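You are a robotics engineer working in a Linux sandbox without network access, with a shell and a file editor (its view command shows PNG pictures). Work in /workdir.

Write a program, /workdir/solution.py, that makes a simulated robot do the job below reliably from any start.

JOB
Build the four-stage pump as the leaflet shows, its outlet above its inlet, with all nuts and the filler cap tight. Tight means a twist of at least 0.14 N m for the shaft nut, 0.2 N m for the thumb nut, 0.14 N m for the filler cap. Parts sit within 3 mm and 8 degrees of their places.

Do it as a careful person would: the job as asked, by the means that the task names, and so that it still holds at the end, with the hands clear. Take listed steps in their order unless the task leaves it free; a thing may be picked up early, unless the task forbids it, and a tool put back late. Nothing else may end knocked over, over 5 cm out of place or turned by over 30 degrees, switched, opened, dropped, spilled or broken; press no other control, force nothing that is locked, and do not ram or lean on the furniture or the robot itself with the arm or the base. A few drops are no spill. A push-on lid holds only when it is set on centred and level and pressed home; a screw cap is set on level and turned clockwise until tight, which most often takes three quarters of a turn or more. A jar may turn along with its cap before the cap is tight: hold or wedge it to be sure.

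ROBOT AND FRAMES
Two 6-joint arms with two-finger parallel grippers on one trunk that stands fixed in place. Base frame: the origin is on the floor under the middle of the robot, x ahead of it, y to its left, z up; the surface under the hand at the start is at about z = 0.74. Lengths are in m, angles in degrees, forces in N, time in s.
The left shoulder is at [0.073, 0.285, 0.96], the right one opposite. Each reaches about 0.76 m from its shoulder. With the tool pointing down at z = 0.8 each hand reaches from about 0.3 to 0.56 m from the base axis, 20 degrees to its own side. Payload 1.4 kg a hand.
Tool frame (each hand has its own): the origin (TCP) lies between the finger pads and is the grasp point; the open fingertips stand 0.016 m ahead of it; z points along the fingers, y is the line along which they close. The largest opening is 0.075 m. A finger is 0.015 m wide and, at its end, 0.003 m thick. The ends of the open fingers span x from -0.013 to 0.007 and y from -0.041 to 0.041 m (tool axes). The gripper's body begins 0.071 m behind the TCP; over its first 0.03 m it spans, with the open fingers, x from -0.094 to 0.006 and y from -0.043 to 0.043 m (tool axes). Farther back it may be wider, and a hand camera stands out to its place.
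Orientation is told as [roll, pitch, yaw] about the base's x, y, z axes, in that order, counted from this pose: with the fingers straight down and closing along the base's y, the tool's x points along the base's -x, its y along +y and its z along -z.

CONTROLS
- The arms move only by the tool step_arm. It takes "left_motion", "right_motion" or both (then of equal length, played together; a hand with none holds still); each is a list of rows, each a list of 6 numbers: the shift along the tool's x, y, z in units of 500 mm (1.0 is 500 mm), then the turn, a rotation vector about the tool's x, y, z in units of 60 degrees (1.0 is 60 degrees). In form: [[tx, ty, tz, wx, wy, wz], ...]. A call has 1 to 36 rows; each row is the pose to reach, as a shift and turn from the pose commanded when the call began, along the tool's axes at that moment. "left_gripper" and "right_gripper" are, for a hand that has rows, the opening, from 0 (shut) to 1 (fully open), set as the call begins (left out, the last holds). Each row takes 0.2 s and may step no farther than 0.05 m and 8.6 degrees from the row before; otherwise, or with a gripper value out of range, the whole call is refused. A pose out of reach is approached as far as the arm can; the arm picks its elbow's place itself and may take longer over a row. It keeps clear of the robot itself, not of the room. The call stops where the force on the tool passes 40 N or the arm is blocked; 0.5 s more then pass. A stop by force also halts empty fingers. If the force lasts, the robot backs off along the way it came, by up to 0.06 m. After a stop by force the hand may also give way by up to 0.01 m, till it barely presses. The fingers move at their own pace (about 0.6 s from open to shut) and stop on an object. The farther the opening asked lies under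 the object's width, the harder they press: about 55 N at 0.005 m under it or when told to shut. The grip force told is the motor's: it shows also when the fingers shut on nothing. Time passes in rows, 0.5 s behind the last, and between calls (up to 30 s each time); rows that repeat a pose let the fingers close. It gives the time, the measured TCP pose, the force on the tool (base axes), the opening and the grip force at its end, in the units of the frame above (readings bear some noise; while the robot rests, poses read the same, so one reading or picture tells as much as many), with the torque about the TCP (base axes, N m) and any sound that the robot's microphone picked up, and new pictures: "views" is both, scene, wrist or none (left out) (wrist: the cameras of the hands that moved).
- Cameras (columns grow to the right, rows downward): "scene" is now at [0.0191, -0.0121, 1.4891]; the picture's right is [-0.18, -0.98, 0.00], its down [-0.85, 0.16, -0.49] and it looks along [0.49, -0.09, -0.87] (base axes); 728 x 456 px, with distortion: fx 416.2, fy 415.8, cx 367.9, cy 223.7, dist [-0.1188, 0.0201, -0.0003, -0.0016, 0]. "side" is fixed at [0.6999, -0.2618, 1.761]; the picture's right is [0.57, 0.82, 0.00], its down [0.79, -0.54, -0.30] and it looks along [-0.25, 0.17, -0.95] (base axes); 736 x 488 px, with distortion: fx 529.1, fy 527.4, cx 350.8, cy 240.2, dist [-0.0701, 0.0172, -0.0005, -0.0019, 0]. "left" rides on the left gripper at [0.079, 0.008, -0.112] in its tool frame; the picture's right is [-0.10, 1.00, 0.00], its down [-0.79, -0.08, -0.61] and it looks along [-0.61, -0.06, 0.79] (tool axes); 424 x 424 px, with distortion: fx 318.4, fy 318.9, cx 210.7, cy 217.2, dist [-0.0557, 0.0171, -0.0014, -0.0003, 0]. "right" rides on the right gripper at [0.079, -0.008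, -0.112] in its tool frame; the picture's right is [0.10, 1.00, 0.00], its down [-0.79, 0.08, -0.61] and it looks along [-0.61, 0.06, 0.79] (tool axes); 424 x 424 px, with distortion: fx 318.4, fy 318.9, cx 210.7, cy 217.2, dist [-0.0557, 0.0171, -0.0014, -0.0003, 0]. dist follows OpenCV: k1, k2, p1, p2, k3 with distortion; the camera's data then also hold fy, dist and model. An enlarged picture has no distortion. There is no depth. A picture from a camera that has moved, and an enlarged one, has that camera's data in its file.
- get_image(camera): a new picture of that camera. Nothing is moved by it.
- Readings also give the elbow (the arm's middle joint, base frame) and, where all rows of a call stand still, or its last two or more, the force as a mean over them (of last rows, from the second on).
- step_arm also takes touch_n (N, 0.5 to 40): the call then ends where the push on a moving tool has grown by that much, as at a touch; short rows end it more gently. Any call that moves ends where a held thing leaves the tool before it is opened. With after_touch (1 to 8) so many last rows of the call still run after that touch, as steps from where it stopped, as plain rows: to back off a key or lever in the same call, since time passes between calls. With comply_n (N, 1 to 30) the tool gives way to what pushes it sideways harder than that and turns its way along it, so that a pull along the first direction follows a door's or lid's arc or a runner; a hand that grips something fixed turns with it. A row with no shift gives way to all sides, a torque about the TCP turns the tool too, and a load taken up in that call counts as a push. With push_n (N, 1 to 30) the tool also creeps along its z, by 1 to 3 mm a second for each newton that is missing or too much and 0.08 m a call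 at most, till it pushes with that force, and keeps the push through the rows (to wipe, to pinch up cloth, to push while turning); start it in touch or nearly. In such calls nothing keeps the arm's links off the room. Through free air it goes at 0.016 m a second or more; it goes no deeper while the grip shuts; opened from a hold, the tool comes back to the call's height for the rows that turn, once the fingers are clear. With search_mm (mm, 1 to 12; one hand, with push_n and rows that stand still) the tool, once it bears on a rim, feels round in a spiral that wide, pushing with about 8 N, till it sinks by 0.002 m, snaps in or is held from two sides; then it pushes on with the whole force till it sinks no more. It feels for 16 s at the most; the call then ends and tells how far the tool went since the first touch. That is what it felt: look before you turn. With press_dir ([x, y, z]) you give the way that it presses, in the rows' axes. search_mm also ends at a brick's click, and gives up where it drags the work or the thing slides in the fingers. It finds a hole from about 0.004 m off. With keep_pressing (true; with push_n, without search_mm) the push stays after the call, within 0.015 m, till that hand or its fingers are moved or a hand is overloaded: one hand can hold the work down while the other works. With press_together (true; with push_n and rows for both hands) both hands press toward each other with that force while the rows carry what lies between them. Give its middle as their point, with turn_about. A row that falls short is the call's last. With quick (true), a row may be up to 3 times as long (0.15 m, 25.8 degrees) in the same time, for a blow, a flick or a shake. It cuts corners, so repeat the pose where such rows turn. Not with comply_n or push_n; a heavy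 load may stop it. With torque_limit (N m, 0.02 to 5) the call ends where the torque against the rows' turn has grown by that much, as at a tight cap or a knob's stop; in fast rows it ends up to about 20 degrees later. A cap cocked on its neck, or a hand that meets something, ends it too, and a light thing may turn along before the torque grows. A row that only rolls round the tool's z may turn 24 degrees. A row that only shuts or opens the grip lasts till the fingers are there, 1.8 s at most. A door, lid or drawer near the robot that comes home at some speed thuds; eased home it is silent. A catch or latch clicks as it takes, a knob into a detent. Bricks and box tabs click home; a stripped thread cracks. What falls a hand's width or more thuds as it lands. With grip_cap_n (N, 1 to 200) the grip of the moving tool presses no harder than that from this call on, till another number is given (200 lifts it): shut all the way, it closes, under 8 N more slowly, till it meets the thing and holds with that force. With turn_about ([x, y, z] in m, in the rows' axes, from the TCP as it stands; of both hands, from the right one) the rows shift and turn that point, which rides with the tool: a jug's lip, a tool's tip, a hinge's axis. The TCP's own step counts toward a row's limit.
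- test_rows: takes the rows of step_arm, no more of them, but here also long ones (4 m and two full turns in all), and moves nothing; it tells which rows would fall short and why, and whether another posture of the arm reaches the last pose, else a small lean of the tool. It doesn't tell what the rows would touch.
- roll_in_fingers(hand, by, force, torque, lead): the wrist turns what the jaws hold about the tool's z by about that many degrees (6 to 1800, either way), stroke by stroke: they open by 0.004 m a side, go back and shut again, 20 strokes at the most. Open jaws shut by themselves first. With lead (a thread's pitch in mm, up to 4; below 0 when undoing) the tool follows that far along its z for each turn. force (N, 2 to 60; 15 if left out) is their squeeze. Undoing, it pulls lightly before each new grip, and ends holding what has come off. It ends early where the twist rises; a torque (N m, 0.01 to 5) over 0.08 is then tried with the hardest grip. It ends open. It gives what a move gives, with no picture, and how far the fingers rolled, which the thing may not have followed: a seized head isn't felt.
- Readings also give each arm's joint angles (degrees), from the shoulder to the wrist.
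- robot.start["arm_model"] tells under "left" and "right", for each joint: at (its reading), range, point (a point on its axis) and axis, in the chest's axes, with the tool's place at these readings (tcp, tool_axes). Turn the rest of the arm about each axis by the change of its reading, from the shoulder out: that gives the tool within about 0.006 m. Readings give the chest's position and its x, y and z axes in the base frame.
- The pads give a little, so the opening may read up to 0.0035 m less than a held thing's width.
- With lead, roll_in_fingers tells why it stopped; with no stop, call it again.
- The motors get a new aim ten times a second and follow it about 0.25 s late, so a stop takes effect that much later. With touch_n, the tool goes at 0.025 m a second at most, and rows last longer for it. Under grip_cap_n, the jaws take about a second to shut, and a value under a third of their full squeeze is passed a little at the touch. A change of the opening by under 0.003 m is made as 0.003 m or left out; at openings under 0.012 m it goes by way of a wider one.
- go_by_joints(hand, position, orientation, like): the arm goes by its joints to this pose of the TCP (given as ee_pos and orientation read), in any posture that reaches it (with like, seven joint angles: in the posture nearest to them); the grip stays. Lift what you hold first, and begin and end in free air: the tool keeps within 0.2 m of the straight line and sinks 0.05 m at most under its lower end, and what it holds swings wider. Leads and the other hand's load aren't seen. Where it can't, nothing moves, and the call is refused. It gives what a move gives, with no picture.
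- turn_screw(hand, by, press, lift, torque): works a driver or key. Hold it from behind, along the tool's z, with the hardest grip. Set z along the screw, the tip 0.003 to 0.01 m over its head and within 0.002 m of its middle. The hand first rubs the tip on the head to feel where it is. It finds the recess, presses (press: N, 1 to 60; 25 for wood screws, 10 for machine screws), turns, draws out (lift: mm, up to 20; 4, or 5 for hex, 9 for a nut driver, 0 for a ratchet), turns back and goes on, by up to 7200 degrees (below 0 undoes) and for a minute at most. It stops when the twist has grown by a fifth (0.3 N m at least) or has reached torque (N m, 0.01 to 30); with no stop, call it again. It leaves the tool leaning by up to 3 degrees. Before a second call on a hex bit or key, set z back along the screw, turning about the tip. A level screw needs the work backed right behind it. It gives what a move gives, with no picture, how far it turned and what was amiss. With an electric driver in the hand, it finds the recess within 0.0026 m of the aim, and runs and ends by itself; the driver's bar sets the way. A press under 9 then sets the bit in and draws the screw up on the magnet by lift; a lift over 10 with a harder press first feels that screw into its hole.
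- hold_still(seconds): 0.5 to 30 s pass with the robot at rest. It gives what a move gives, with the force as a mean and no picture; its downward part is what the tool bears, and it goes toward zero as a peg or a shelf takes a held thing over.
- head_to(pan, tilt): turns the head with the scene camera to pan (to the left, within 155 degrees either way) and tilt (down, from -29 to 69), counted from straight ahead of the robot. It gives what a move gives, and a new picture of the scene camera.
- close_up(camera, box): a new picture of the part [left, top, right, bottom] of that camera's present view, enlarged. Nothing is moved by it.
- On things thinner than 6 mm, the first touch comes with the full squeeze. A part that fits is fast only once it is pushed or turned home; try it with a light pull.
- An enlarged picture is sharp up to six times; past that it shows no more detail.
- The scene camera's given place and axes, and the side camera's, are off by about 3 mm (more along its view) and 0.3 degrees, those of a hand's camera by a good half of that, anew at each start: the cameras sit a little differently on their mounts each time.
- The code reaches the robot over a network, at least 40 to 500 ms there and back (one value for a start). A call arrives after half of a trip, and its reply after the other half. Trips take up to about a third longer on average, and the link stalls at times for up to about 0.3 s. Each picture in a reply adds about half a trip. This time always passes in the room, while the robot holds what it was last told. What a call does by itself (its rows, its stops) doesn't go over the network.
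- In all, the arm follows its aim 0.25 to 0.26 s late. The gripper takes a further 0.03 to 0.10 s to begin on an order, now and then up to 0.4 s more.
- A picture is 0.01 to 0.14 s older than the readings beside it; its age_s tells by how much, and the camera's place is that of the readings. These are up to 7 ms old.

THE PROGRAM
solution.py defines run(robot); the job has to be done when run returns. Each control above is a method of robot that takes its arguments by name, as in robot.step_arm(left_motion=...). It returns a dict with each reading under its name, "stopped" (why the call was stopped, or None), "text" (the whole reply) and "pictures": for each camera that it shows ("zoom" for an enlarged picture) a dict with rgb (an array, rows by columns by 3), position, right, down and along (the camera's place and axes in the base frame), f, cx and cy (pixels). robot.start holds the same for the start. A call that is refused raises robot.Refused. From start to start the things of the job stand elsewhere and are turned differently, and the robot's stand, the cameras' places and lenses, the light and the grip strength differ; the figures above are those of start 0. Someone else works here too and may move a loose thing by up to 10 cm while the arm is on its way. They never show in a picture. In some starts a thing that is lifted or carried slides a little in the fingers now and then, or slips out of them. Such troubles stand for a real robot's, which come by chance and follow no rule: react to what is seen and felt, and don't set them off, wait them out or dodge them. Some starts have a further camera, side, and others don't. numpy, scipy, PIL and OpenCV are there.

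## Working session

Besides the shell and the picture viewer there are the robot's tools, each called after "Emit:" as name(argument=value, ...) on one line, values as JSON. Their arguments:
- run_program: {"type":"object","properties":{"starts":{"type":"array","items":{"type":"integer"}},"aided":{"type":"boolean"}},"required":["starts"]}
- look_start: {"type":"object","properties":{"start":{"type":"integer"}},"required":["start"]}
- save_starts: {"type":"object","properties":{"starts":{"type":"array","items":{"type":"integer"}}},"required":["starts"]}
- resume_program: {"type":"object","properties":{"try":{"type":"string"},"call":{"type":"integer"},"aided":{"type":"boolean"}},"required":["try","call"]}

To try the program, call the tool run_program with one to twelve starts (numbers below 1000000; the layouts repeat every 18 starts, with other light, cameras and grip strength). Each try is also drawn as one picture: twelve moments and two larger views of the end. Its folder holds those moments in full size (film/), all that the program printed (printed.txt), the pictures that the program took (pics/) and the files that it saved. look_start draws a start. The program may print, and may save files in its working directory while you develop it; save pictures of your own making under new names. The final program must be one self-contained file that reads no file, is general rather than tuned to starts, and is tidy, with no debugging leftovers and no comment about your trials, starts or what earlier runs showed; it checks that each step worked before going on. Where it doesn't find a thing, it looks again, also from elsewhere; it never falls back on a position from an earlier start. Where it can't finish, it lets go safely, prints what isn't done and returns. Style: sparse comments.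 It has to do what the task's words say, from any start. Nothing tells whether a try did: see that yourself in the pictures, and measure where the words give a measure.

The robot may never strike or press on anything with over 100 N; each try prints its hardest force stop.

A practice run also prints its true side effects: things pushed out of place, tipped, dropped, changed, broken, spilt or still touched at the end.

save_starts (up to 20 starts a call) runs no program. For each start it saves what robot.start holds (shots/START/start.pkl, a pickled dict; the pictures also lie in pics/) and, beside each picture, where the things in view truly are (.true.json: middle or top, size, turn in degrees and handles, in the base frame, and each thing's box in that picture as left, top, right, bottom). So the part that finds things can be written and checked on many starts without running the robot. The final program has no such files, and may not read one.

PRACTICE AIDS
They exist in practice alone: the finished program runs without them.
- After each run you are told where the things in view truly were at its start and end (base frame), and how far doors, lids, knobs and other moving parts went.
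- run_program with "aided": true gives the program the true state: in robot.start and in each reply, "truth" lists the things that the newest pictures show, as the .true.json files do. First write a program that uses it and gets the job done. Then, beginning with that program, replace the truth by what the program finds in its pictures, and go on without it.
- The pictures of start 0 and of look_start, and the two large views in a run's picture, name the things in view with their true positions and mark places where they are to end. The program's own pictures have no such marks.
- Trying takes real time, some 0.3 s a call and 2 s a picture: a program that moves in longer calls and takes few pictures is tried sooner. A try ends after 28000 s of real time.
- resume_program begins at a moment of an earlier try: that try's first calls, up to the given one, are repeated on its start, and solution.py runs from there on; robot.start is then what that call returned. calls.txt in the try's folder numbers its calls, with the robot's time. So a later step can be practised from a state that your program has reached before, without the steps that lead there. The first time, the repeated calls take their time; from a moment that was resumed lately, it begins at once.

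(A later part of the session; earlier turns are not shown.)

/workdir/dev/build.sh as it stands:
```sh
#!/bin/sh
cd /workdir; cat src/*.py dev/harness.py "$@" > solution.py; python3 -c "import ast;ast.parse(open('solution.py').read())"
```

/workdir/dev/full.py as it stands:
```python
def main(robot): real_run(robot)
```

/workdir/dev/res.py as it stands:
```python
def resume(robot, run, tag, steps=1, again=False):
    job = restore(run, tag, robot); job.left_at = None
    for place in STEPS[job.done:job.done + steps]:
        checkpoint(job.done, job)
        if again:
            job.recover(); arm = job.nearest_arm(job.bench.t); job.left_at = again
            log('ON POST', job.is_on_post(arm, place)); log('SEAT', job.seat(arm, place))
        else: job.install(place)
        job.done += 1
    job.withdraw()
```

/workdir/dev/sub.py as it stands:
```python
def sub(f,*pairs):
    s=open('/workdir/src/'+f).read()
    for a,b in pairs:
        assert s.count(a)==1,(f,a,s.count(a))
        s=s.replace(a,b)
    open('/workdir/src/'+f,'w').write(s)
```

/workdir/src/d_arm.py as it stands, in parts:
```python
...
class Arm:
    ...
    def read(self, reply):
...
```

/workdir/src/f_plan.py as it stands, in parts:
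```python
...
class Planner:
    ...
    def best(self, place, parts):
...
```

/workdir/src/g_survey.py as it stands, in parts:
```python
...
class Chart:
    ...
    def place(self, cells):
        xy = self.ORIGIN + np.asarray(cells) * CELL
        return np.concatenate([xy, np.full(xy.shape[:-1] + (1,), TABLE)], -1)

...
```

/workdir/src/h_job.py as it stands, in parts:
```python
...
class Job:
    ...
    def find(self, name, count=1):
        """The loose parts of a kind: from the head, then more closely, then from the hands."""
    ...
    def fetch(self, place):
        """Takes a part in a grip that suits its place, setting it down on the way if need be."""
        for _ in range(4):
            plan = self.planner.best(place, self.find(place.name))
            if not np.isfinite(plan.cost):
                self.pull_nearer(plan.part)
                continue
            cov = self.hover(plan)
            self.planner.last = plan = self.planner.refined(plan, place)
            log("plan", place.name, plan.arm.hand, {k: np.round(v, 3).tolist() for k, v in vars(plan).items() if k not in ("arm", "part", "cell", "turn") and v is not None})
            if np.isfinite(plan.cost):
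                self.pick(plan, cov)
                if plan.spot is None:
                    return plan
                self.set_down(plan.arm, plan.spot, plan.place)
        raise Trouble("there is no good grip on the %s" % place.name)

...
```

```bash
cd /workdir; grep "LOOSE\|TROUBLE\|on post\|lower\|wigg\|hop\|plan" runs/037_start213/log.txt | cut -c1-200; echo "def main(robot): resume(robot, '033_start205', 13, 3)" > /tmp/m.py; dev/build.sh dev/res.py /tmp/m.py
```

```text
 705  1086 LOOSE left 0.13 0.03 [('diffuser', [0.607, 0.004, 0.74])] lost ['shaft nut']
 710  1095 LOOSE right 0.13 0.03 [('diffuser', [0.605, 0.008, 0.74])] lost ['shaft nut']
 716  1103 LOOSE left 0 0.16 [] lost []
 723  1111 LOOSE right 0 0.16 [] lost []
 730  1120 LOOSE left -0.12 0.03 [] lost []
 734  1127 LOOSE right -0.12 0.03 [('diffuser', [0.606, 0.008, 0.741])] lost ['shaft nut']
 738  1133 plan diffuser right {'cost': 4.145, 'lean': 55.0, 'pick': 34.852, 'place': -0.148, 'lowest': 0.125}
 765  1170 lower 154.0 [ 0.35 -0.93  1.61] [0.5 0.3 0.8]
 766  1171 lower 147.0 [ 0.35 -1.48  0.57] [ 0.2 -0.6 -0.1]
 767  1172 lower 145.0 [ 0.23 -1.31  1.95] [-1.5 -0.9  0.1]
 768  1174 lower 139.0 [ 0.04 -1.19 -0.09] [ 0.6 -1.5  0.8]
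 769  1175 lower 135.0 [ 0.75 -0.46  0.59] [-0.2  0.   0.2]
 770  1176 lower 131.0 [ 1.01 -1.17  1.63] [-0.3 -0.8  0.6]
 771  1178 lower 123.0 [ 0.66 -1.53  1.45] [0.3 0.8 1.3]
 775  1183 on post diffuser 0.66 [  0.08  -0.2  125.31] [-0.18  0.43 -0.2 ]
```

Emit:
resume_program(try="033_start205", call=695)

```text
start 205: the program ran to its end; ended at 1366 s after 173 calls; force stops 0; side effects: none; picture: runs/038_start205/film.png
truly, at the start (base frame, m): shaft seal middle [0.285, -0.036, 0.749], turned -88.0 degrees; impeller middle [0.403, -0.049, 0.746], turned -103.0 degrees; shaft sleeve middle [0.287, -0.088, 0.75], turned -88.0 degrees; diffuser middle [0.525, 0.22, 0.754], turned -175.0 degrees; impeller middle [0.454, -0.204, 0.746], turned -126.0 degrees; shaft sleeve middle [0.289, -0.141, 0.75], turned -88.0 degrees; diffuser middle [0.439, 0.388, 0.754], turned -100.0 degrees; impeller middle [0.487, -0.084, 0.746], turned 0.0 degrees; shaft sleeve middle [0.291, -0.194, 0.75], turned -88.0 degrees; diffuser middle [0.272, 0.468, 0.754], turned -4.0 degrees; impeller middle [0.497, 0.054, 0.746], turned -150.0 degrees; diffuser middle [0.528, 0.388, 0.754], turned -6.0 degrees; outlet head middle [0.223, 0.29, 0.76], turned -37.0 degrees; rod collar middle [0.23, -0.037, 0.748], turned -88.0 degrees; rod collar middle [0.232, -0.09, 0.748], turned -88.0 degrees; shaft nut middle [0.293, -0.247, 0.751], turned -88.0 degrees
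truly, at the end (base frame, m): shaft seal middle [0.39, 0.15, 0.791], turned -12.0 degrees; impeller middle [0.39, 0.15, 0.803], turned -149.0 degrees; shaft sleeve middle [0.39, 0.15, 0.815], turned -30.0 degrees; diffuser middle [0.39, 0.149, 0.854], turned 140.0 degrees; impeller middle [0.39, 0.15, 0.875], turned -97.0 degrees; shaft sleeve middle [0.39, 0.15, 0.839], turned -33.0 degrees; diffuser middle [0.391, 0.15, 0.806], turned -113.0 degrees; impeller middle [0.39, 0.15, 0.851], turned 26.0 degrees; shaft sleeve middle [0.39, 0.15, 0.863], turned -28.0 degrees; diffuser middle [0.39, 0.149, 0.878], turned -114.0 degrees; impeller middle [0.39, 0.15, 0.827], turned 149.0 degrees; diffuser middle [0.391, 0.149, 0.83], turned -12.0 degrees; outlet head middle [0.382, 0.149, 0.908], turned -89.0 degrees; rod collar middle [0.392, 0.1, 0.916], turned -9.0 degrees; rod collar middle [0.389, 0.2, 0.916], turned -8.0 degrees; shaft nut middle [0.39, 0.15, 0.888], turned -54.0 degrees
715 the head slipped out of the fingers
calls 868 clock 1365 real 197 cpu 15
```

```bash
cd /workdir; grep -v "identify\|tilt" runs/038_start205/log.txt | cut -c1-230 | head -48; python3 dev/sum.py '038*'
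```

```text
 695     0 CHECKPOINT 13 695
 695     0 go left spare 9.4 [34.38 34.81 43.62]
 697  1121 go right spare 2.0 [ 1.4  41.73  1.4 ]
 699  1128 sight head 0.80 [-1.42  2.86  4.4 ] [ 0.27 -0.   52.51]
 699  1128 plan head right {'cost': 2.5, 'lean': 50.0, 'pick': 82.514, 'place': 29.952, 'lowest': 0.149}
 700  1130 go right spare 0.1 [10.29 19.22 10.29]
 702  1133 sight head 0.69 [-0.49 -0.33  0.46] [ 0.07  0.38 52.23]
 714  1152 gripped head miss 0.6 width 23.0 [0.51 0.08 0.25] [0.7 2.9 0. ]
 715  1155    >> step_arm stopped in row 6 (right hand): the held thing left the tool; the commanded pose is now the measured one stopped in row 6 (right hand): the held thing left the tool; the commanded pose is now the measured 
 715  1155 TROUBLE the head slipped out of the fingers
 715  1155 CHECKPOINT t13.0 715
 717  1157 go right spare 1.2 [14.53 14.53 41.74]
 725  1165 go left spare 2.0 [10.38 42.87 10.38]
 727  1173 sight head 0.75 [-1.89  0.92  2.82] [ 0.09  0.09 48.98]
 727  1173 plan head left {'cost': 3.826, 'lean': 20.0, 'pick': 73.977, 'place': 24.952, 'lowest': 0.149}
 728  1174 go left spare 2.0 [ 7.68 30.18  7.68]
 730  1177 sight head 0.74 [-1.    0.58 -0.19] [ 0.21  0.06 49.16]
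 740  1191 gripped head miss 2.2 width 23.0 [0.24 0.53 0.09] [-0.9 -1.   0.9]
 741  1193 go left spare 2.0 [ 1.85 10.05  1.85]
 743  1197 held head 0.73 [ 1.57  0.15 -0.17] [ 0.13 -0.08  0.29]
 744  1197 pump 0.43 [ 2.57  1.   -0.05] [ 0.1  -0.08  0.06]
 750  1207 lined up 3.9
 751  1207 held head 0.74 [ 0.1   0.04 -0.07] [-0.09  0.29  0.11]
 752  1207 pump 0.44 [ 1.92  0.13 -0.39] [ 0.1  -0.1   0.03]
 758  1217 lined up 2.8
 759  1217 held head 0.75 [ 0.    0.01 -0.03] [0.01 0.01 0.04]
 760  1217 pump 0.42 [ 2.39  0.95 -0.  ] [ 0.12 -0.13  0.06]
 766  1227 lined up 2.7
 767  1228 lower 180.0 [-0.04  0.55  2.96] [ 2.7 -1.4  0.7]
 768  1229 pushed [-0.42  0.29  2.46] [ 0.  -1.5  0.4]
 769  1231 lower 173.0 [-0.72  0.14  1.12] [-2.2 -0.4 -1.7]
 770  1232 lower 169.0 [-0.87 -0.53  1.47] [ 1.5 -0.4 -0.5]
 771  1233 lower 165.1 [-0.64  0.45  0.77] [ 1.4 -0.4 -1.4]
 772  1235 lower 159.0 [-1.01 -0.16  0.03] [ 2.8 -2.8 -0.1]
 773  1236 lower 157.0 [-1.26 -1.02  0.26] [-4.8  2.3 -4.2]
 774  1238 lower 147.0 [-0.67  0.43  3.86] [-1.4 -0.7  1.1]
 775  1239 go left spare 0.4 [19.49 19.6  35.42]
 777  1242 pump 0.39 [2.15 0.2  0.09] [-0.04  0.11  0.3 ]
 778  1242 on post head 0.70 [ -0.83   0.57 149.9 ] [-0.13 -0.19  0.56]
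 778  1242 CHECKPOINT 14 778
 778  1242 go left spare 4.3 [29.35 35.73 43.62]
 782  1246 go left spare 2.0 [ 9.3  44.11  9.3 ]
 784  1255 sight collar 0.86 [-3.71 -1.88  9.15] [-0.38  0.05 -0.1 ]
 784  1255 plan collar left {'cost': 2.681, 'lean': 20.0, 'pick': -80.048, 'place': -0.048, 'lowest': 0.173}
 785  1257 go left spare 2.0 [11.03 25.35 11.03]
 787  1258 sight collar 0.89 [-0.32 -0.13 -0.08] [-0.46  0.16 -0.08]
 794  1269 gripped collar miss 0.5 width 16.8 [ 0.42  0.08 -0.14] [ 2.  -1.5 -0.1]
 795  1271 go left spare 2.0 [10.   21.12 10.  ]
038_start205 13@715:stopped in row 6 (right hand): the held thing left the tool; the comma; 13@715:TROUBLE the head slipped out of the fingers; 13@767:lined2.7; 13@777:pump0.39
```

```bash
cd /workdir; cat > /tmp/e.py <<'E'
exec(open('/workdir/dev/sub.py').read())
sub('h_job.py',
('''            plan = self.planner.best(place, self.find(place.name))
''','''            self.planner.last = plan = self.planner.best(place, self.find(place.name))
'''))
E
python3 /tmp/e.py; dev/build.sh dev/full.py; cp -r src bak/src_039
```

```text
(no output)
```

Emit:
run_program(starts=[218,220,221,222,224,225,226,228,230,231,232,233])

```text
start 218: the program ran to its end; ended at 2070 s after 1182 calls; force stops 0; side effects: none; picture: runs/039_start218/film.png
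truly, at the start (base frame, m): shaft seal middle [0.392, -0.102, 0.749], turned -97.0 degrees; impeller middle [0.528, -0.309, 0.746], turned 138.0 degrees; shaft sleeve middle [0.386, -0.154, 0.75], turned -97.0 degrees; diffuser middle [0.607, 0.069, 0.754], turned 36.0 degrees; impeller middle [0.58, -0.104, 0.746], turned -177.0 degrees; shaft sleeve middle [0.38, -0.207, 0.75], turned -97.0 degrees; diffuser middle [0.521, 0.368, 0.754], turned -73.0 degrees; impeller middle [0.326, 0.048, 0.746], turned -7.0 degrees; shaft sleeve middle [0.373, -0.26, 0.75], turned -97.0 degrees; diffuser middle [0.749, 0.331, 0.754], turned -72.0 degrees; impeller middle [0.523, -0.233, 0.746], turned 87.0 degrees; diffuser middle [0.592, 0.19, 0.754], turned 82.0 degrees; outlet head middle [0.376, 0.231, 0.76], turned 143.0 degrees; rod collar middle [0.338, -0.095, 0.748], turned -97.0 degrees; rod collar middle [0.331, -0.148, 0.748], turned -97.0 degrees; shaft nut middle [0.367, -0.312, 0.751], turned -97.0 degrees
truly, at the end (base frame, m): shaft seal middle [0.49, 0.05, 0.791], turned -54.0 degrees; impeller middle [0.49, 0.05, 0.875], turned 143.0 degrees; shaft sleeve middle [0.49, 0.05, 0.815], turned -48.0 degrees; diffuser middle [0.49, 0.05, 0.854], turned 78.0 degrees; impeller middle [0.49, 0.05, 0.827], turned 146.0 degrees; shaft sleeve middle [0.49, 0.05, 0.863], turned -103.0 degrees; diffuser middle [0.49, 0.05, 0.806], turned -83.0 degrees; impeller middle [0.49, 0.05, 0.803], turned -33.0 degrees; shaft sleeve middle [0.49, 0.05, 0.839], turned -97.0 degrees; diffuser middle [0.49, 0.05, 0.878], turned -65.0 degrees; impeller middle [0.49, 0.05, 0.851], turned 84.0 degrees; diffuser middle [0.49, 0.05, 0.83], turned 99.0 degrees; outlet head middle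 [0.482, 0.05, 0.908], turned -92.0 degrees; rod collar middle [0.492, 0.1, 0.916], turned -53.0 degrees; rod collar middle [0.489, 0.0, 0.916], turned -52.0 degrees; shaft nut middle [0.49, 0.05, 0.888], turned -128.0 degrees

calls 1182 clock 2069 real 2279 cpu 83

start 220: the program ran to its end; ended at 1980 s after 1275 calls; force stops 0; side effects: none; picture: runs/039_start220/film.png
truly, at the start (base frame, m): shaft seal middle [0.478, -0.044, 0.749], turned -88.0 degrees; impeller middle [0.335, 0.171, 0.746], turned 124.0 degrees; shaft sleeve middle [0.479, -0.097, 0.75], turned -88.0 degrees; diffuser middle [0.548, 0.411, 0.754], turned 89.0 degrees; impeller middle [0.287, -0.248, 0.746], turned -170.0 degrees; shaft sleeve middle [0.481, -0.15, 0.75], turned -88.0 degrees; diffuser middle [0.318, 0.332, 0.754], turned 67.0 degrees; impeller middle [0.6, 0.188, 0.746], turned 98.0 degrees; shaft sleeve middle [0.482, -0.203, 0.75], turned -88.0 degrees; diffuser middle [0.345, 0.052, 0.754], turned -33.0 degrees; impeller middle [0.617, 0.044, 0.746], turned 179.0 degrees; diffuser middle [0.672, 0.359, 0.754], turned -111.0 degrees; outlet head middle [0.45, 0.286, 0.76], turned -23.0 degrees; rod collar middle [0.423, -0.046, 0.748], turned -88.0 degrees; rod collar middle [0.424, -0.099, 0.748], turned -88.0 degrees; shaft nut middle [0.484, -0.256, 0.751], turned -88.0 degrees
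truly, at the end (base frame, m): shaft seal middle [0.49, 0.1, 0.791], turned -78.0 degrees; impeller middle [0.489, 0.1, 0.803], turned 91.0 degrees; shaft sleeve middle [0.49, 0.1, 0.815], turned -60.0 degrees; diffuser middle [0.49, 0.1, 0.806], turned 78.0 degrees; impeller middle [0.49, 0.1, 0.851], turned -94.0 degrees; shaft sleeve middle [0.489, 0.1, 0.839], turned -47.0 degrees; diffuser middle [0.49, 0.1, 0.854], turned -23.0 degrees; impeller middle [0.49, 0.1, 0.827], turned 29.0 degrees; shaft sleeve middle [0.489, 0.1, 0.863], turned -84.0 degrees; diffuser middle [0.49, 0.1, 0.83], turned 9.0 degrees; impeller middle [0.49, 0.1, 0.875], turned 145.0 degrees; diffuser middle [0.49, 0.1, 0.878], turned -115.0 degrees; outlet head middle [0.481, 0.1, 0.908], turned -90.0 degrees; rod collar middle [0.49, 0.15, 0.916], turned -47.0 degrees; rod collar middle [0.49, 0.05, 0.916], turned -45.0 degrees; shaft nut middle [0.49, 0.1, 0.888], turned -124.0 degrees
768 the head slipped out of the fingers
calls 1275 clock 1980 real 2573 cpu 129

start 221: the program ran to its end; ended at 2155 s after 1281 calls; force stops 0; side effects: none; picture: runs/039_start221/film.png
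truly, at the start (base frame, m): shaft seal middle [0.381, -0.015, 0.749], turned -85.0 degrees; impeller middle [0.641, 0.141, 0.746], turned 40.0 degrees; shaft sleeve middle [0.386, -0.067, 0.75], turned -85.0 degrees; diffuser middle [0.618, 0.544, 0.754], turned -167.0 degrees; impeller middle [0.564, 0.032, 0.746], turned 5.0 degrees; shaft sleeve middle [0.391, -0.12, 0.75], turned -85.0 degrees; diffuser middle [0.645, 0.43, 0.754], turned 76.0 degrees; impeller middle [0.637, 0.034, 0.746], turned 78.0 degrees; shaft sleeve middle [0.396, -0.173, 0.75], turned -85.0 degrees; diffuser middle [0.446, 0.311, 0.754], turned 5.0 degrees; impeller middle [0.611, -0.045, 0.746], turned 115.0 degrees; diffuser middle [0.394, 0.425, 0.754], turned -60.0 degrees; outlet head middle [0.331, 0.226, 0.76], turned 64.0 degrees; rod collar middle [0.326, -0.02, 0.748], turned -85.0 degrees; rod collar middle [0.331, -0.073, 0.748], turned -85.0 degrees; shaft nut middle [0.401, -0.226, 0.751], turned -85.0 degrees
truly, at the end (base frame, m): shaft seal middle [0.49, 0.15, 0.791], turned -46.0 degrees; impeller middle [0.49, 0.15, 0.851], turned 86.0 degrees; shaft sleeve middle [0.49, 0.15, 0.815], turned -41.0 degrees; diffuser middle [0.49, 0.15, 0.878], turned 167.0 degrees; impeller middle [0.489, 0.15, 0.827], turned -31.0 degrees; shaft sleeve middle [0.49, 0.15, 0.839], turned -42.0 degrees; diffuser middle [0.491, 0.15, 0.854], turned 55.0 degrees; impeller middle [0.49, 0.15, 0.875], turned 84.0 degrees; shaft sleeve middle [0.49, 0.15, 0.863], turned -40.0 degrees; diffuser middle [0.49, 0.15, 0.806], turned -1.0 degrees; impeller middle [0.489, 0.15, 0.803], turned 90.0 degrees; diffuser middle [0.49, 0.15, 0.83], turned -80.0 degrees; outlet head middle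 [0.482, 0.15, 0.908], turned -91.0 degrees; rod collar middle [0.491, 0.2, 0.916], turned -38.0 degrees; rod collar middle [0.49, 0.1, 0.916], turned -36.0 degrees; shaft nut middle [0.49, 0.15, 0.888], turned -61.0 degrees

calls 1281 clock 2155 real 2426 cpu 79

start 222: the program ran to its end; ended at 2088 s after 1133 calls; force stops 0; side effects: none; picture: runs/039_start222/film.png
truly, at the start (base frame, m): shaft seal middle [0.435, -0.132, 0.749], turned -94.0 degrees; impeller middle [0.609, -0.064, 0.746], turned -83.0 degrees; shaft sleeve middle [0.431, -0.185, 0.75], turned -94.0 degrees; diffuser middle [0.51, 0.296, 0.754], turned -83.0 degrees; impeller middle [0.543, -0.275, 0.746], turned -43.0 degrees; shaft sleeve middle [0.427, -0.238, 0.75], turned -94.0 degrees; diffuser middle [0.361, 0.143, 0.754], turned 180.0 degrees; impeller middle [0.613, 0.022, 0.746], turned 146.0 degrees; shaft sleeve middle [0.423, -0.291, 0.75], turned -94.0 degrees; diffuser middle [0.46, 0.211, 0.754], turned -164.0 degrees; impeller middle [0.565, 0.18, 0.746], turned -17.0 degrees; diffuser middle [0.639, 0.326, 0.754], turned -36.0 degrees; outlet head middle [0.364, 0.354, 0.76], turned -153.0 degrees; rod collar middle [0.381, -0.128, 0.748], turned -94.0 degrees; rod collar middle [0.377, -0.181, 0.748], turned -94.0 degrees; shaft nut middle [0.419, -0.344, 0.751], turned -94.0 degrees
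truly, at the end (base frame, m): shaft seal middle [0.49, 0.049, 0.791], turned -47.0 degrees; impeller middle [0.49, 0.05, 0.851], turned -96.0 degrees; shaft sleeve middle [0.49, 0.05, 0.815], turned -46.0 degrees; diffuser middle [0.49, 0.051, 0.83], turned -90.0 degrees; impeller middle [0.49, 0.05, 0.827], turned -34.0 degrees; shaft sleeve middle [0.49, 0.05, 0.863], turned -91.0 degrees; diffuser middle [0.49, 0.05, 0.854], turned 149.0 degrees; impeller middle [0.49, 0.05, 0.875], turned -157.0 degrees; shaft sleeve middle [0.49, 0.05, 0.839], turned -89.0 degrees; diffuser middle [0.49, 0.05, 0.806], turned -149.0 degrees; impeller middle [0.49, 0.05, 0.803], turned -92.0 degrees; diffuser middle [0.49, 0.05, 0.878], turned -92.0 degrees; outlet head middle [0.482, 0.05, 0.908], turned -92.0 degrees; rod collar middle [0.492, 0.1, 0.916], turned -49.0 degrees; rod collar middle [0.489, 0.0, 0.916], turned -48.0 degrees; shaft nut middle [0.49, 0.05, 0.888], turned -124.0 degrees

calls 1133 clock 2088 real 2242 cpu 64

start 224: the program ran to its end; ended at 2245 s after 1391 calls; force stops 0; side effects: none; picture: runs/039_start224/film.png
truly, at the start (base frame, m): shaft seal middle [0.527, -0.122, 0.749], turned -93.0 degrees; impeller middle [0.685, -0.139, 0.746], turned 148.0 degrees; shaft sleeve middle [0.523, -0.175, 0.75], turned -93.0 degrees; diffuser middle [0.659, 0.218, 0.754], turned -31.0 degrees; impeller middle [0.618, -0.243, 0.746], turned -174.0 degrees; shaft sleeve middle [0.52, -0.228, 0.75], turned -93.0 degrees; diffuser middle [0.429, 0.116, 0.754], turned -5.0 degrees; impeller middle [0.481, -0.027, 0.746], turned 123.0 degrees; shaft sleeve middle [0.517, -0.281, 0.75], turned -93.0 degrees; diffuser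 middle [0.573, 0.336, 0.754], turned -47.0 degrees; impeller middle [0.737, -0.278, 0.746], turned -41.0 degrees; diffuser middle [0.712, 0.402, 0.754], turned -122.0 degrees; outlet head middle [0.459, 0.295, 0.76], turned -73.0 degrees; rod collar middle [0.472, -0.119, 0.748], turned -93.0 degrees; rod collar middle [0.469, -0.172, 0.748], turned -93.0 degrees; shaft nut middle [0.514, -0.334, 0.751], turned -93.0 degrees
truly, at the end (base frame, m): shaft seal middle [0.59, 0.05, 0.791], turned -55.0 degrees; impeller middle [0.59, 0.05, 0.875], turned -157.0 degrees; shaft sleeve middle [0.59, 0.05, 0.839], turned -95.0 degrees; diffuser middle [0.59, 0.05, 0.854], turned -37.0 degrees; impeller middle [0.59, 0.05, 0.827], turned -92.0 degrees; shaft sleeve middle [0.59, 0.05, 0.863], turned -88.0 degrees; diffuser middle [0.59, 0.05, 0.806], turned 18.0 degrees; impeller middle [0.59, 0.05, 0.803], turned 148.0 degrees; shaft sleeve middle [0.59, 0.05, 0.815], turned -92.0 degrees; diffuser middle [0.59, 0.05, 0.83], turned -49.0 degrees; impeller middle [0.59, 0.05, 0.851], turned -34.0 degrees; diffuser middle [0.591, 0.05, 0.878], turned -134.0 degrees; outlet head middle [0.582, 0.05, 0.908], turned -92.0 degrees; rod collar middle [0.592, 0.1, 0.916], turned -60.0 degrees; rod collar middle [0.589, 0.0, 0.916], turned -93.0 degrees; shaft nut middle [0.59, 0.05, 0.888], turned -134.0 degrees

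calls 1391 clock 2245 real 2708 cpu 80

start 225: the program ran to its end; ended at 2342 s after 1444 calls; force stops 0; side effects: none; picture: runs/039_start225/film.png
truly, at the start (base frame, m): shaft seal middle [0.481, -0.108, 0.749], turned -82.0 degrees; impeller middle [0.629, -0.137, 0.746], turned -109.0 degrees; shaft sleeve middle [0.489, -0.16, 0.75], turned -82.0 degrees; diffuser middle [0.494, 0.224, 0.754], turned -47.0 degrees; impeller middle [0.425, 0.001, 0.746], turned 96.0 degrees; shaft sleeve middle [0.496, -0.212, 0.75], turned -82.0 degrees; diffuser middle [0.656, 0.222, 0.754], turned -166.0 degrees; impeller middle [0.656, 0.049, 0.746], turned 123.0 degrees; shaft sleeve middle [0.504, -0.265, 0.75], turned -82.0 degrees; diffuser middle [0.387, 0.09, 0.754], turned 119.0 degrees; impeller middle [0.663, -0.252, 0.746], turned -63.0 degrees; diffuser middle [0.761, 0.316, 0.754], turned 72.0 degrees; outlet head middle [0.491, 0.356, 0.76], turned 63.0 degrees; rod collar middle [0.427, -0.115, 0.748], turned -82.0 degrees; rod collar middle [0.434, -0.168, 0.748], turned -82.0 degrees; shaft nut middle [0.512, -0.317, 0.751], turned -82.0 degrees
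truly, at the end (base frame, m): shaft seal middle [0.54, 0.05, 0.791], turned -43.0 degrees; impeller middle [0.54, 0.05, 0.827], turned -34.0 degrees; shaft sleeve middle [0.54, 0.05, 0.815], turned -36.0 degrees; diffuser middle [0.54, 0.05, 0.83], turned -36.0 degrees; impeller middle [0.54, 0.05, 0.803], turned 89.0 degrees; shaft sleeve middle [0.54, 0.05, 0.839], turned -80.0 degrees; diffuser middle [0.54, 0.05, 0.854], turned -155.0 degrees; impeller middle [0.54, 0.05, 0.875], turned -156.0 degrees; shaft sleeve middle [0.54, 0.05, 0.863], turned -79.0 degrees; diffuser middle [0.54, 0.05, 0.806], turned 153.0 degrees; impeller middle [0.54, 0.05, 0.851], turned 24.0 degrees; diffuser middle [0.541, 0.05, 0.878], turned 73.0 degrees; outlet head middle [0.532, 0.05, 0.908], turned -91.0 degrees; rod collar middle [0.541, 0.1, 0.916], turned -39.0 degrees; rod collar middle [0.54, 0.0, 0.916], turned -91.0 degrees; shaft nut middle [0.54, 0.05, 0.888], turned -100.0 degrees
100 the impeller is not where it was
calls 1444 clock 2342 real 2960 cpu 74

start 226: the program ran to its end; ended at 1902 s after 1106 calls; force stops 0; side effects: none; picture: runs/039_start226/film.png
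truly, at the start (base frame, m): shaft seal middle [0.388, -0.035, 0.749], turned -91.0 degrees; impeller middle [0.326, 0.212, 0.746], turned 96.0 degrees; shaft sleeve middle [0.386, -0.088, 0.75], turned -91.0 degrees; diffuser middle [0.645, 0.094, 0.754], turned 165.0 degrees; impeller middle [0.502, -0.211, 0.746], turned 143.0 degrees; shaft sleeve middle [0.385, -0.141, 0.75], turned -91.0 degrees; diffuser middle [0.542, 0.234, 0.754], turned -14.0 degrees; impeller middle [0.599, -0.077, 0.746], turned -5.0 degrees; shaft sleeve middle [0.384, -0.194, 0.75], turned -91.0 degrees; diffuser middle [0.651, 0.445, 0.754], turned -73.0 degrees; impeller middle [0.622, -0.226, 0.746], turned -65.0 degrees; diffuser middle [0.535, 0.411, 0.754], turned 122.0 degrees; outlet head middle [0.355, 0.324, 0.76], turned -67.0 degrees; rod collar middle [0.333, -0.034, 0.748], turned -91.0 degrees; rod collar middle [0.331, -0.087, 0.748], turned -91.0 degrees; shaft nut middle [0.382, -0.247, 0.751], turned -91.0 degrees
truly, at the end (base frame, m): shaft seal middle [0.49, 0.1, 0.791], turned -48.0 degrees; impeller middle [0.49, 0.1, 0.803], turned 28.0 degrees; shaft sleeve middle [0.49, 0.1, 0.815], turned -46.0 degrees; diffuser middle [0.491, 0.1, 0.878], turned 134.0 degrees; impeller middle [0.49, 0.1, 0.875], turned 88.0 degrees; shaft sleeve middle [0.49, 0.1, 0.839], turned -46.0 degrees; diffuser middle [0.491, 0.101, 0.83], turned -15.0 degrees; impeller middle [0.49, 0.1, 0.827], turned -33.0 degrees; shaft sleeve middle [0.49, 0.1, 0.863], turned -42.0 degrees; diffuser middle [0.491, 0.1, 0.854], turned -88.0 degrees; impeller middle [0.49, 0.1, 0.851], turned -95.0 degrees; diffuser middle [0.491, 0.1, 0.806], turned 110.0 degrees; outlet head middle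 [0.482, 0.1, 0.908], turned -92.0 degrees; rod collar middle [0.492, 0.15, 0.916], turned -46.0 degrees; rod collar middle [0.489, 0.05, 0.916], turned -39.0 degrees; shaft nut middle [0.49, 0.1, 0.888], turned -87.0 degrees

calls 1106 clock 1902 real 2318 cpu 64

start 228: the program ran to its end; ended at 2171 s after 1112 calls; force stops 0; side effects: none; picture: runs/039_start228/film.png
truly, at the start (base frame, m): shaft seal middle [0.38, -0.075, 0.749], turned -85.0 degrees; impeller middle [0.537, -0.095, 0.746], turned -54.0 degrees; shaft sleeve middle [0.385, -0.128, 0.75], turned -85.0 degrees; diffuser middle [0.616, 0.085, 0.754], turned -124.0 degrees; impeller middle [0.543, -0.252, 0.746], turned 106.0 degrees; shaft sleeve middle [0.389, -0.181, 0.75], turned -85.0 degrees; diffuser middle [0.473, 0.464, 0.754], turned -170.0 degrees; impeller middle [0.694, -0.248, 0.746], turned -121.0 degrees; shaft sleeve middle [0.393, -0.234, 0.75], turned -85.0 degrees; diffuser middle [0.645, 0.362, 0.754], turned -178.0 degrees; impeller middle [0.328, 0.058, 0.746], turned -8.0 degrees; diffuser middle [0.299, 0.363, 0.754], turned -79.0 degrees; outlet head middle [0.416, 0.279, 0.76], turned 167.0 degrees; rod collar middle [0.325, -0.08, 0.748], turned -85.0 degrees; rod collar middle [0.33, -0.133, 0.748], turned -85.0 degrees; shaft nut middle [0.397, -0.287, 0.751], turned -85.0 degrees
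truly, at the end (base frame, m): shaft seal middle [0.49, 0.1, 0.791], turned -43.0 degrees; impeller middle [0.49, 0.1, 0.851], turned -35.0 degrees; shaft sleeve middle [0.49, 0.099, 0.815], turned -39.0 degrees; diffuser middle [0.491, 0.1, 0.878], turned -146.0 degrees; impeller middle [0.49, 0.1, 0.827], turned 147.0 degrees; shaft sleeve middle [0.49, 0.1, 0.839], turned -34.0 degrees; diffuser middle [0.491, 0.1, 0.806], turned 174.0 degrees; impeller middle [0.49, 0.1, 0.875], turned -157.0 degrees; shaft sleeve middle [0.49, 0.1, 0.863], turned -33.0 degrees; diffuser middle [0.491, 0.101, 0.83], turned 175.0 degrees; impeller middle [0.49, 0.1, 0.803], turned -32.0 degrees; diffuser middle [0.491, 0.1, 0.854], turned 179.0 degrees; outlet head middle [0.482, 0.1, 0.908], turned -92.0 degrees; rod collar middle [0.492, 0.15, 0.916], turned -40.0 degrees; rod collar middle [0.489, 0.05, 0.916], turned -33.0 degrees; shaft nut middle [0.49, 0.1, 0.888], turned -107.0 degrees

calls 1112 clock 2170 real 2468 cpu 68

start 230: the program ran to its end; ended at 2284 s after 1371 calls; force stops 0; side effects: none; picture: runs/039_start230/film.png
truly, at the start (base frame, m): shaft seal middle [0.437, -0.165, 0.749], turned -84.0 degrees; impeller middle [0.404, -0.063, 0.746], turned 7.0 degrees; shaft sleeve middle [0.442, -0.218, 0.75], turned -84.0 degrees; diffuser middle [0.409, 0.282, 0.754], turned -31.0 degrees; impeller middle [0.743, -0.341, 0.746], turned 42.0 degrees; shaft sleeve middle [0.447, -0.27, 0.75], turned -84.0 degrees; diffuser middle [0.6, 0.28, 0.754], turned 115.0 degrees; impeller middle [0.566, -0.273, 0.746], turned 52.0 degrees; shaft sleeve middle [0.453, -0.323, 0.75], turned -84.0 degrees; diffuser middle [0.537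, 0.175, 0.754], turned 7.0 degrees; impeller middle [0.723, -0.232, 0.746], turned -19.0 degrees; diffuser middle [0.731, 0.32, 0.754], turned 1.0 degrees; outlet head middle [0.376, 0.136, 0.76], turned -45.0 degrees; rod collar middle [0.382, -0.171, 0.748], turned -84.0 degrees; rod collar middle [0.387, -0.223, 0.748], turned -84.0 degrees; shaft nut middle [0.458, -0.376, 0.751], turned -84.0 degrees
truly, at the end (base frame, m): shaft seal middle [0.54, 0.0, 0.791], turned -106.0 degrees; impeller middle [0.54, 0.0, 0.803], turned -31.0 degrees; shaft sleeve middle [0.54, 0.0, 0.863], turned -89.0 degrees; diffuser middle [0.54, 0.0, 0.83], turned -33.0 degrees; impeller middle [0.54, 0.0, 0.875], turned 23.0 degrees; shaft sleeve middle [0.54, 0.0, 0.815], turned -92.0 degrees; diffuser middle [0.54, 0.0, 0.854], turned 118.0 degrees; impeller middle [0.54, 0.0, 0.827], turned 27.0 degrees; shaft sleeve middle [0.54, 0.0, 0.839], turned -81.0 degrees; diffuser middle [0.54, 0.0, 0.806], turned 21.0 degrees; impeller middle [0.54, 0.0, 0.851], turned -35.0 degrees; diffuser middle [0.54, 0.0, 0.878], turned -2.0 degrees; outlet head middle [0.532, 0.0, 0.908], turned -92.0 degrees; rod collar middle [0.542, 0.05, 0.916], turned -37.0 degrees; rod collar middle [0.539, -0.05, 0.916], turned -87.0 degrees; shaft nut middle [0.54, 0.0, 0.888], turned -101.0 degrees

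calls 1371 clock 2284 real 2863 cpu 73

start 231: the program ran to its end; ended at 2094 s after 1188 calls; force stops 0; side effects: none; picture: runs/039_start231/film.png
truly, at the start (base frame, m): shaft seal middle [0.397, -0.11, 0.749], turned -98.0 degrees; impeller middle [0.619, -0.091, 0.746], turned -81.0 degrees; shaft sleeve middle [0.39, -0.163, 0.75], turned -98.0 degrees; diffuser middle [0.638, 0.387, 0.754], turned -55.0 degrees; impeller middle [0.536, 0.203, 0.746], turned -88.0 degrees; shaft sleeve middle [0.382, -0.215, 0.75], turned -98.0 degrees; diffuser middle [0.347, 0.113, 0.754], turned -4.0 degrees; impeller middle [0.583, -0.298, 0.746], turned -113.0 degrees; shaft sleeve middle [0.375, -0.268, 0.75], turned -98.0 degrees; diffuser middle [0.572, 0.283, 0.754], turned 153.0 degrees; impeller middle [0.607, -0.211, 0.746], turned -12.0 degrees; diffuser middle [0.608, 0.006, 0.754], turned -16.0 degrees; outlet head middle [0.394, 0.245, 0.76], turned 144.0 degrees; rod collar middle [0.342, -0.103, 0.748], turned -98.0 degrees; rod collar middle [0.335, -0.156, 0.748], turned -98.0 degrees; shaft nut middle [0.368, -0.321, 0.751], turned -98.0 degrees
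truly, at the end (base frame, m): shaft seal middle [0.489, 0.05, 0.791], turned -47.0 degrees; impeller middle [0.49, 0.05, 0.851], turned -94.0 degrees; shaft sleeve middle [0.49, 0.05, 0.815], turned -45.0 degrees; diffuser middle [0.49, 0.05, 0.806], turned -65.0 degrees; impeller middle [0.489, 0.05, 0.803], turned -150.0 degrees; shaft sleeve middle [0.49, 0.05, 0.863], turned -95.0 degrees; diffuser middle [0.49, 0.05, 0.854], turned -27.0 degrees; impeller middle [0.49, 0.05, 0.875], turned -96.0 degrees; shaft sleeve middle [0.49, 0.05, 0.839], turned -92.0 degrees; diffuser middle [0.49, 0.049, 0.83], turned 168.0 degrees; impeller middle [0.49, 0.05, 0.827], turned -32.0 degrees; diffuser middle [0.49, 0.05, 0.878], turned -52.0 degrees; outlet head middle [0.482, 0.05, 0.908], turned -90.0 degrees; rod collar middle [0.491, 0.1, 0.916], turned -52.0 degrees; rod collar middle [0.49, 0.0, 0.916], turned -51.0 degrees; shaft nut middle [0.49, 0.05, 0.888], turned -110.0 degrees

calls 1188 clock 2094 real 2424 cpu 81

start 232: the program ran to its end; ended at 2146 s after 1310 calls; force stops 0; side effects: none; picture: runs/039_start232/film.png
truly, at the start (base frame, m): shaft seal middle [0.382, -0.031, 0.749], turned -81.0 degrees; impeller middle [0.607, -0.016, 0.746], turned 177.0 degrees; shaft sleeve middle [0.39, -0.083, 0.75], turned -81.0 degrees; diffuser middle [0.35, 0.255, 0.754], turned -178.0 degrees; impeller middle [0.659, -0.195, 0.746], turned 52.0 degrees; shaft sleeve middle [0.398, -0.135, 0.75], turned -81.0 degrees; diffuser middle [0.316, 0.096, 0.754], turned -150.0 degrees; impeller middle [0.558, -0.18, 0.746], turned 73.0 degrees; shaft sleeve middle [0.406, -0.188, 0.75], turned -81.0 degrees; diffuser middle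 [0.596, 0.14, 0.754], turned 77.0 degrees; impeller middle [0.619, -0.109, 0.746], turned 93.0 degrees; diffuser middle [0.58, 0.47, 0.754], turned 68.0 degrees; outlet head middle [0.414, 0.38, 0.76], turned 152.0 degrees; rod collar middle [0.327, -0.039, 0.748], turned -81.0 degrees; rod collar middle [0.335, -0.091, 0.748], turned -81.0 degrees; shaft nut middle [0.414, -0.24, 0.751], turned -81.0 degrees
truly, at the end (base frame, m): shaft seal middle [0.49, 0.15, 0.791], turned -48.0 degrees; impeller middle [0.49, 0.15, 0.827], turned 147.0 degrees; shaft sleeve middle [0.49, 0.15, 0.815], turned -41.0 degrees; diffuser middle [0.491, 0.15, 0.854], turned 130.0 degrees; impeller middle [0.49, 0.15, 0.875], turned 143.0 degrees; shaft sleeve middle [0.49, 0.15, 0.839], turned -35.0 degrees; diffuser middle [0.491, 0.15, 0.83], turned -107.0 degrees; impeller middle [0.49, 0.15, 0.803], turned 28.0 degrees; shaft sleeve middle [0.49, 0.15, 0.863], turned -33.0 degrees; diffuser middle [0.491, 0.15, 0.878], turned 61.0 degrees; impeller middle [0.49, 0.15, 0.851], turned 85.0 degrees; diffuser middle [0.49, 0.15, 0.806], turned 61.0 degrees; outlet head middle [0.482, 0.15, 0.908], turned -92.0 degrees; rod collar middle [0.492, 0.199, 0.916], turned -29.0 degrees; rod collar middle [0.489, 0.1, 0.916], turned -33.0 degrees; thumb nut middle [0.492, 0.2, 0.927], turned -41.0 degrees
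556 the impeller has slid in the fingers | 1204 the cap is not where it was
calls 1310 clock 2146 real 2389 cpu 103

start 233: the program ran to its end; ended at 2308 s after 1375 calls; force stops 0; side effects: none; picture: runs/039_start233/film.png
truly, at the start (base frame, m): shaft seal middle [0.493, -0.044, 0.749], turned -97.0 degrees; impeller middle [0.686, 0.242, 0.746], turned 64.0 degrees; shaft sleeve middle [0.487, -0.096, 0.75], turned -97.0 degrees; diffuser middle [0.568, 0.287, 0.754], turned -155.0 degrees; impeller middle [0.623, -0.256, 0.746], turned -103.0 degrees; shaft sleeve middle [0.481, -0.149, 0.75], turned -97.0 degrees; diffuser middle [0.457, 0.368, 0.754], turned 43.0 degrees; impeller middle [0.611, -0.135, 0.746], turned 1.0 degrees; shaft sleeve middle [0.475, -0.202, 0.75], turned -97.0 degrees; diffuser middle [0.585, 0.414, 0.754], turned -35.0 degrees; impeller middle [0.757, -0.169, 0.746], turned 155.0 degrees; diffuser middle [0.653, -0.042, 0.754], turned -178.0 degrees; outlet head middle [0.416, 0.101, 0.76], turned -31.0 degrees; rod collar middle [0.439, -0.037, 0.748], turned -97.0 degrees; rod collar middle [0.433, -0.09, 0.748], turned -97.0 degrees; shaft nut middle [0.468, -0.254, 0.751], turned -97.0 degrees
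truly, at the end (base frame, m): shaft seal middle [0.59, 0.1, 0.791], turned -69.0 degrees; impeller middle [0.59, 0.1, 0.851], turned 86.0 degrees; shaft sleeve middle [0.59, 0.1, 0.815], turned -62.0 degrees; diffuser middle [0.589, 0.1, 0.83], turned -157.0 degrees; impeller middle [0.59, 0.1, 0.803], turned -32.0 degrees; shaft sleeve middle [0.59, 0.1, 0.839], turned -65.0 degrees; diffuser middle [0.59, 0.1, 0.806], turned 32.0 degrees; impeller middle [0.59, 0.1, 0.827], turned 87.0 degrees; shaft sleeve middle [0.59, 0.1, 0.863], turned -61.0 degrees; diffuser middle [0.59, 0.1, 0.854], turned -53.0 degrees; impeller middle [0.59, 0.1, 0.875], turned 143.0 degrees; diffuser middle [0.59, 0.1, 0.878], turned -121.0 degrees; outlet head middle [0.582, 0.1, 0.908], turned -92.0 degrees; rod collar middle [0.592, 0.15, 0.916], turned -61.0 degrees; rod collar middle [0.589, 0.05, 0.916], turned -63.0 degrees; shaft nut middle [0.59, 0.1, 0.888], turned -103.0 degrees
95 the impeller is not where it was
calls 1375 clock 2308 real 2777 cpu 91
```

```bash
cd /workdir; python3 dev/sum.py '039*' 520; grep -c STALLED runs/039*/log.txt | tr '\n' ' '; echo; grep -h "stands" runs/039*/log.txt | awk '{print $4,$5,$6,$7,$8,$9}' | tr '\n' ';'; echo; for r in runs/039*; do echo -n "${r#runs/039_start} "; awk '$3=="firm"{printf "firm:%s/%s ", substr($4,1,1), $5} $3=="on"&&($5=="shaft"||$5=="thumb"||$5=="cap"){z=$0; sub(/\].*/,"",z); n=split(z,a," "); last=substr($5,1,1) a[n]} $3=="CHECKPOINT"&&last{printf "%s ", last; last=""} END{print last}' $r/log.txt; done; ls runs/039_start218/film
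```

```text
039_start218 3@216:wig; 7@338:sight 0.54; 7@349:held 0.49 1.8mm 1deg; 10@469:sight 0.53; 10@477:miss2.9; 12@650:spare-6.4; 13@723:pump0.39
039_start220 1@120:held 0.52 2.6mm 1deg; 3@229:wig; 13@759:wig++; 13@768:TROUBLE the head slipped out of the fingers; 18@1211:lined2.8
039_start221 1@125:set; 1@143:miss2.9; 1@154:held 0.48 0.1mm 0deg; 3@241:wig; 4@269:set; 4@295:held 0.49 0.2mm 0deg; 4@309:lined1.8; 10@530:set; 11@587:miss2.7; 11@613:lined1.6; 13@776:set; 13@816:lined3.4; 16@922:miss3.5; 18@1222:lined1.7
039_start222 1@126:lined3.2; 1@131:wig; 3@211:wig; 4@236:set; 6@329:miss3.2; 11@533:lined1.6; 12@641:miss4.0; 12@662:lined1.9; 18@1063:lined1.8
039_start224 0@57:sight 0.52; 1@104:miss3.2; 2@142:held 0.46 0.6mm 1deg; 3@192:wig+++++++++++; 4@260:set; 4@290:lined1.6; 7@386:held 0.40 0.7mm 1deg; 7@394:held 0.41 0.5mm 1deg; 8@432:held 0.49 0.4mm 0deg; 10@502:set; 14@905:wig; 15@938:lined1.6; 15@945:wig; 18@1306:lined1.6
039_start225 1@100:sight 0.35; 1@100:TROUBLE the impeller is not where it was; 3@221:wig+; 4@250:set; 4@271:held 0.46 2.2mm 0deg; 6@372:lined1.7; 6@383:wig+; 7@413:set; 7@434:held 0.45 2.0mm 0deg; 10@552:set; 10@575:held 0.41 2.5mm 1deg; 10@582:held 0.48 1.1mm 1deg; 12@808:held 0.54 3.8mm 3deg; 12@831:wig++++++++++; 13@886:held 0.48 2.0mm 0deg; 13@914:wig++++++++++; 14@985:lined2.1; 15@1031:wig
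039_start226 3@192:wig; 4@225:lined1.7; 7@316:held 0.49 0.9mm 0deg; 11@489:lined1.7; 12@583:spare-1.4; 12@598:miss3.0; 12@599:spare-3.9; 18@1101:pump0.38
039_start228 3@215:wig; 4@242:set; 4@263:held 0.47 3.0mm 1deg; 6@323:held 0.58 2.6mm 3deg; 7@360:held 0.49 0.7mm 0deg; 12@626:spare-3.2; 18@1107:pump0.39
039_start230 0@74:lined1.9; 2@142:held 0.46 0.3mm 1deg; 3@181:held 0.52 3.0mm 5deg; 3@204:wig++++++++++; 4@264:held 0.48 0.8mm 0deg; 5@315:lined1.8; 6@349:held 0.53 2.9mm 4deg; 6@366:wig++++++++++; 9@491:held 0.69 2.5mm 1deg; 16@980:lined1.8; 17@1140:pump0.26; 17@1234:pump0.37; 18@1302:lined2.0; 18@1313:pump0.13
039_start231 3@232:wig; 4@255:miss2.7; 8@432:lined1.6; 12@656:miss3.2; 13@727:lined2.0; 16@835:miss3.3
039_start232 1@108:set; 3@202:held 0.59 2.4mm 3deg; 4@244:set; 6@347:held 0.58 2.4mm 3deg; 7@389:set; 7@406:miss2.9; 7@414:lined1.6; 10@533:set; 10@556:held 0.53 6.5mm 0deg; 10@556:TROUBLE the impeller has slid in the fingers; 10@561:set; 12@741:spare-5.4; 13@786:set; 14@850:lined1.7; 18@1204:sight 0.06; 18@1204:TROUBLE the cap is not where it was
039_start233 1@95:sight 0.05; 1@95:TROUBLE the impeller is not where it was; 1@122:set; 3@242:wig+; 4@272:set; 10@537:held 0.40 2.0mm 1deg; 10@543:held 0.45 1.1mm 0deg; 10@551:held 0.44 0.1mm 0deg; 12@803:set; 16@1011:pump0.24; 18@1308:lined1.7; 18@1319:pump0.21
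runs/039_start218/log.txt:0 runs/039_start220/log.txt:0 runs/039_start221/log.txt:0 runs/039_start222/log.txt:0 runs/039_start224/log.txt:0 runs/039_start225/log.txt:0 runs/039_start226/log.txt:0 runs/039_start228/log.txt:0 runs/039_start230/log.txt:0 runs/039_start231/log.txt:0 runs/039_start232/log.txt:0 runs/039_start233/log.txt:0 
0.58 [ 1.28 -0.18 -0.81] ;0.59 [ 0.45 0.04 -1.54] ;0.59 [ 0.8 0.39 -1.41] ;0.59 [0.02 0.26 0.41]  ;0.65 [ 0.97 0.08 -0.26] ;0.67 [ 1.45 0.17 -0.59] ;0.59 [-0.34 -0.28 1.01]  ;0.60 [-0.64 -0.37 0.45]  ;0.62 [ 0.66 -0.12 0.39] ;0.63 [ 0.8 0.68 -1.51] ;0.60 [ 1.02 0.11 -0.65] ;0.62 [ 0.7 -0.08 0.54] ;
218 firm:F/3 s142.7 t181.38 firm:T/27 firm:F/0 t181.06 firm:F/0 c180.24
220 firm:F/16 s142.43 t180.92 firm:F/16 firm:F/14 t180.77 firm:F/13 c181.56
221 firm:F/24 s142.52 t181.47 firm:T/26 firm:F/5 t180.74 firm:F/4 c181.54
222 firm:F/6 s142.07 t180.71 firm:F/11 firm:F/1 t180.92 firm:F/0 c180.76
224 firm:F/23 s142.25 t181.67 firm:T/28 firm:F/-0 t181.06 firm:F/4 c181.78
225 firm:F/13 s142.59 t181.25 firm:F/25 firm:F/15 t180.54 firm:F/11 c181.62
226 firm:F/4 s142.52 t181.22 firm:T/27 firm:F/4 t180.38 firm:F/0 c182.34
228 firm:F/22 s142.58 t180.76 firm:F/20 firm:F/5 t180.51 firm:F/-0 c181.11
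230 firm:F/20 s142.31 t181.65 firm:F/26 firm:F/4 t179.96 firm:F/3 c181.77
231 firm:F/24 s142.36 t181.22 firm:T/27 firm:F/7 t180.97 firm:F/3 c181.45
232 firm:F/6 s142.69 t181.03 firm:F/26 firm:F/5 t180.43 firm:F/0 c180.98
233 firm:T/28 s142.63 t181.85 firm:T/26 firm:T/26 t181.34 firm:F/14 c180.63
00_0s.png
01_48s.png
02_122s.png
03_196s.png
04_306s.png
05_468s.png
06_715s.png
07_885s.png
08_1093s.png
09_1348s.png
10_1841s.png
11_2070s.png
```

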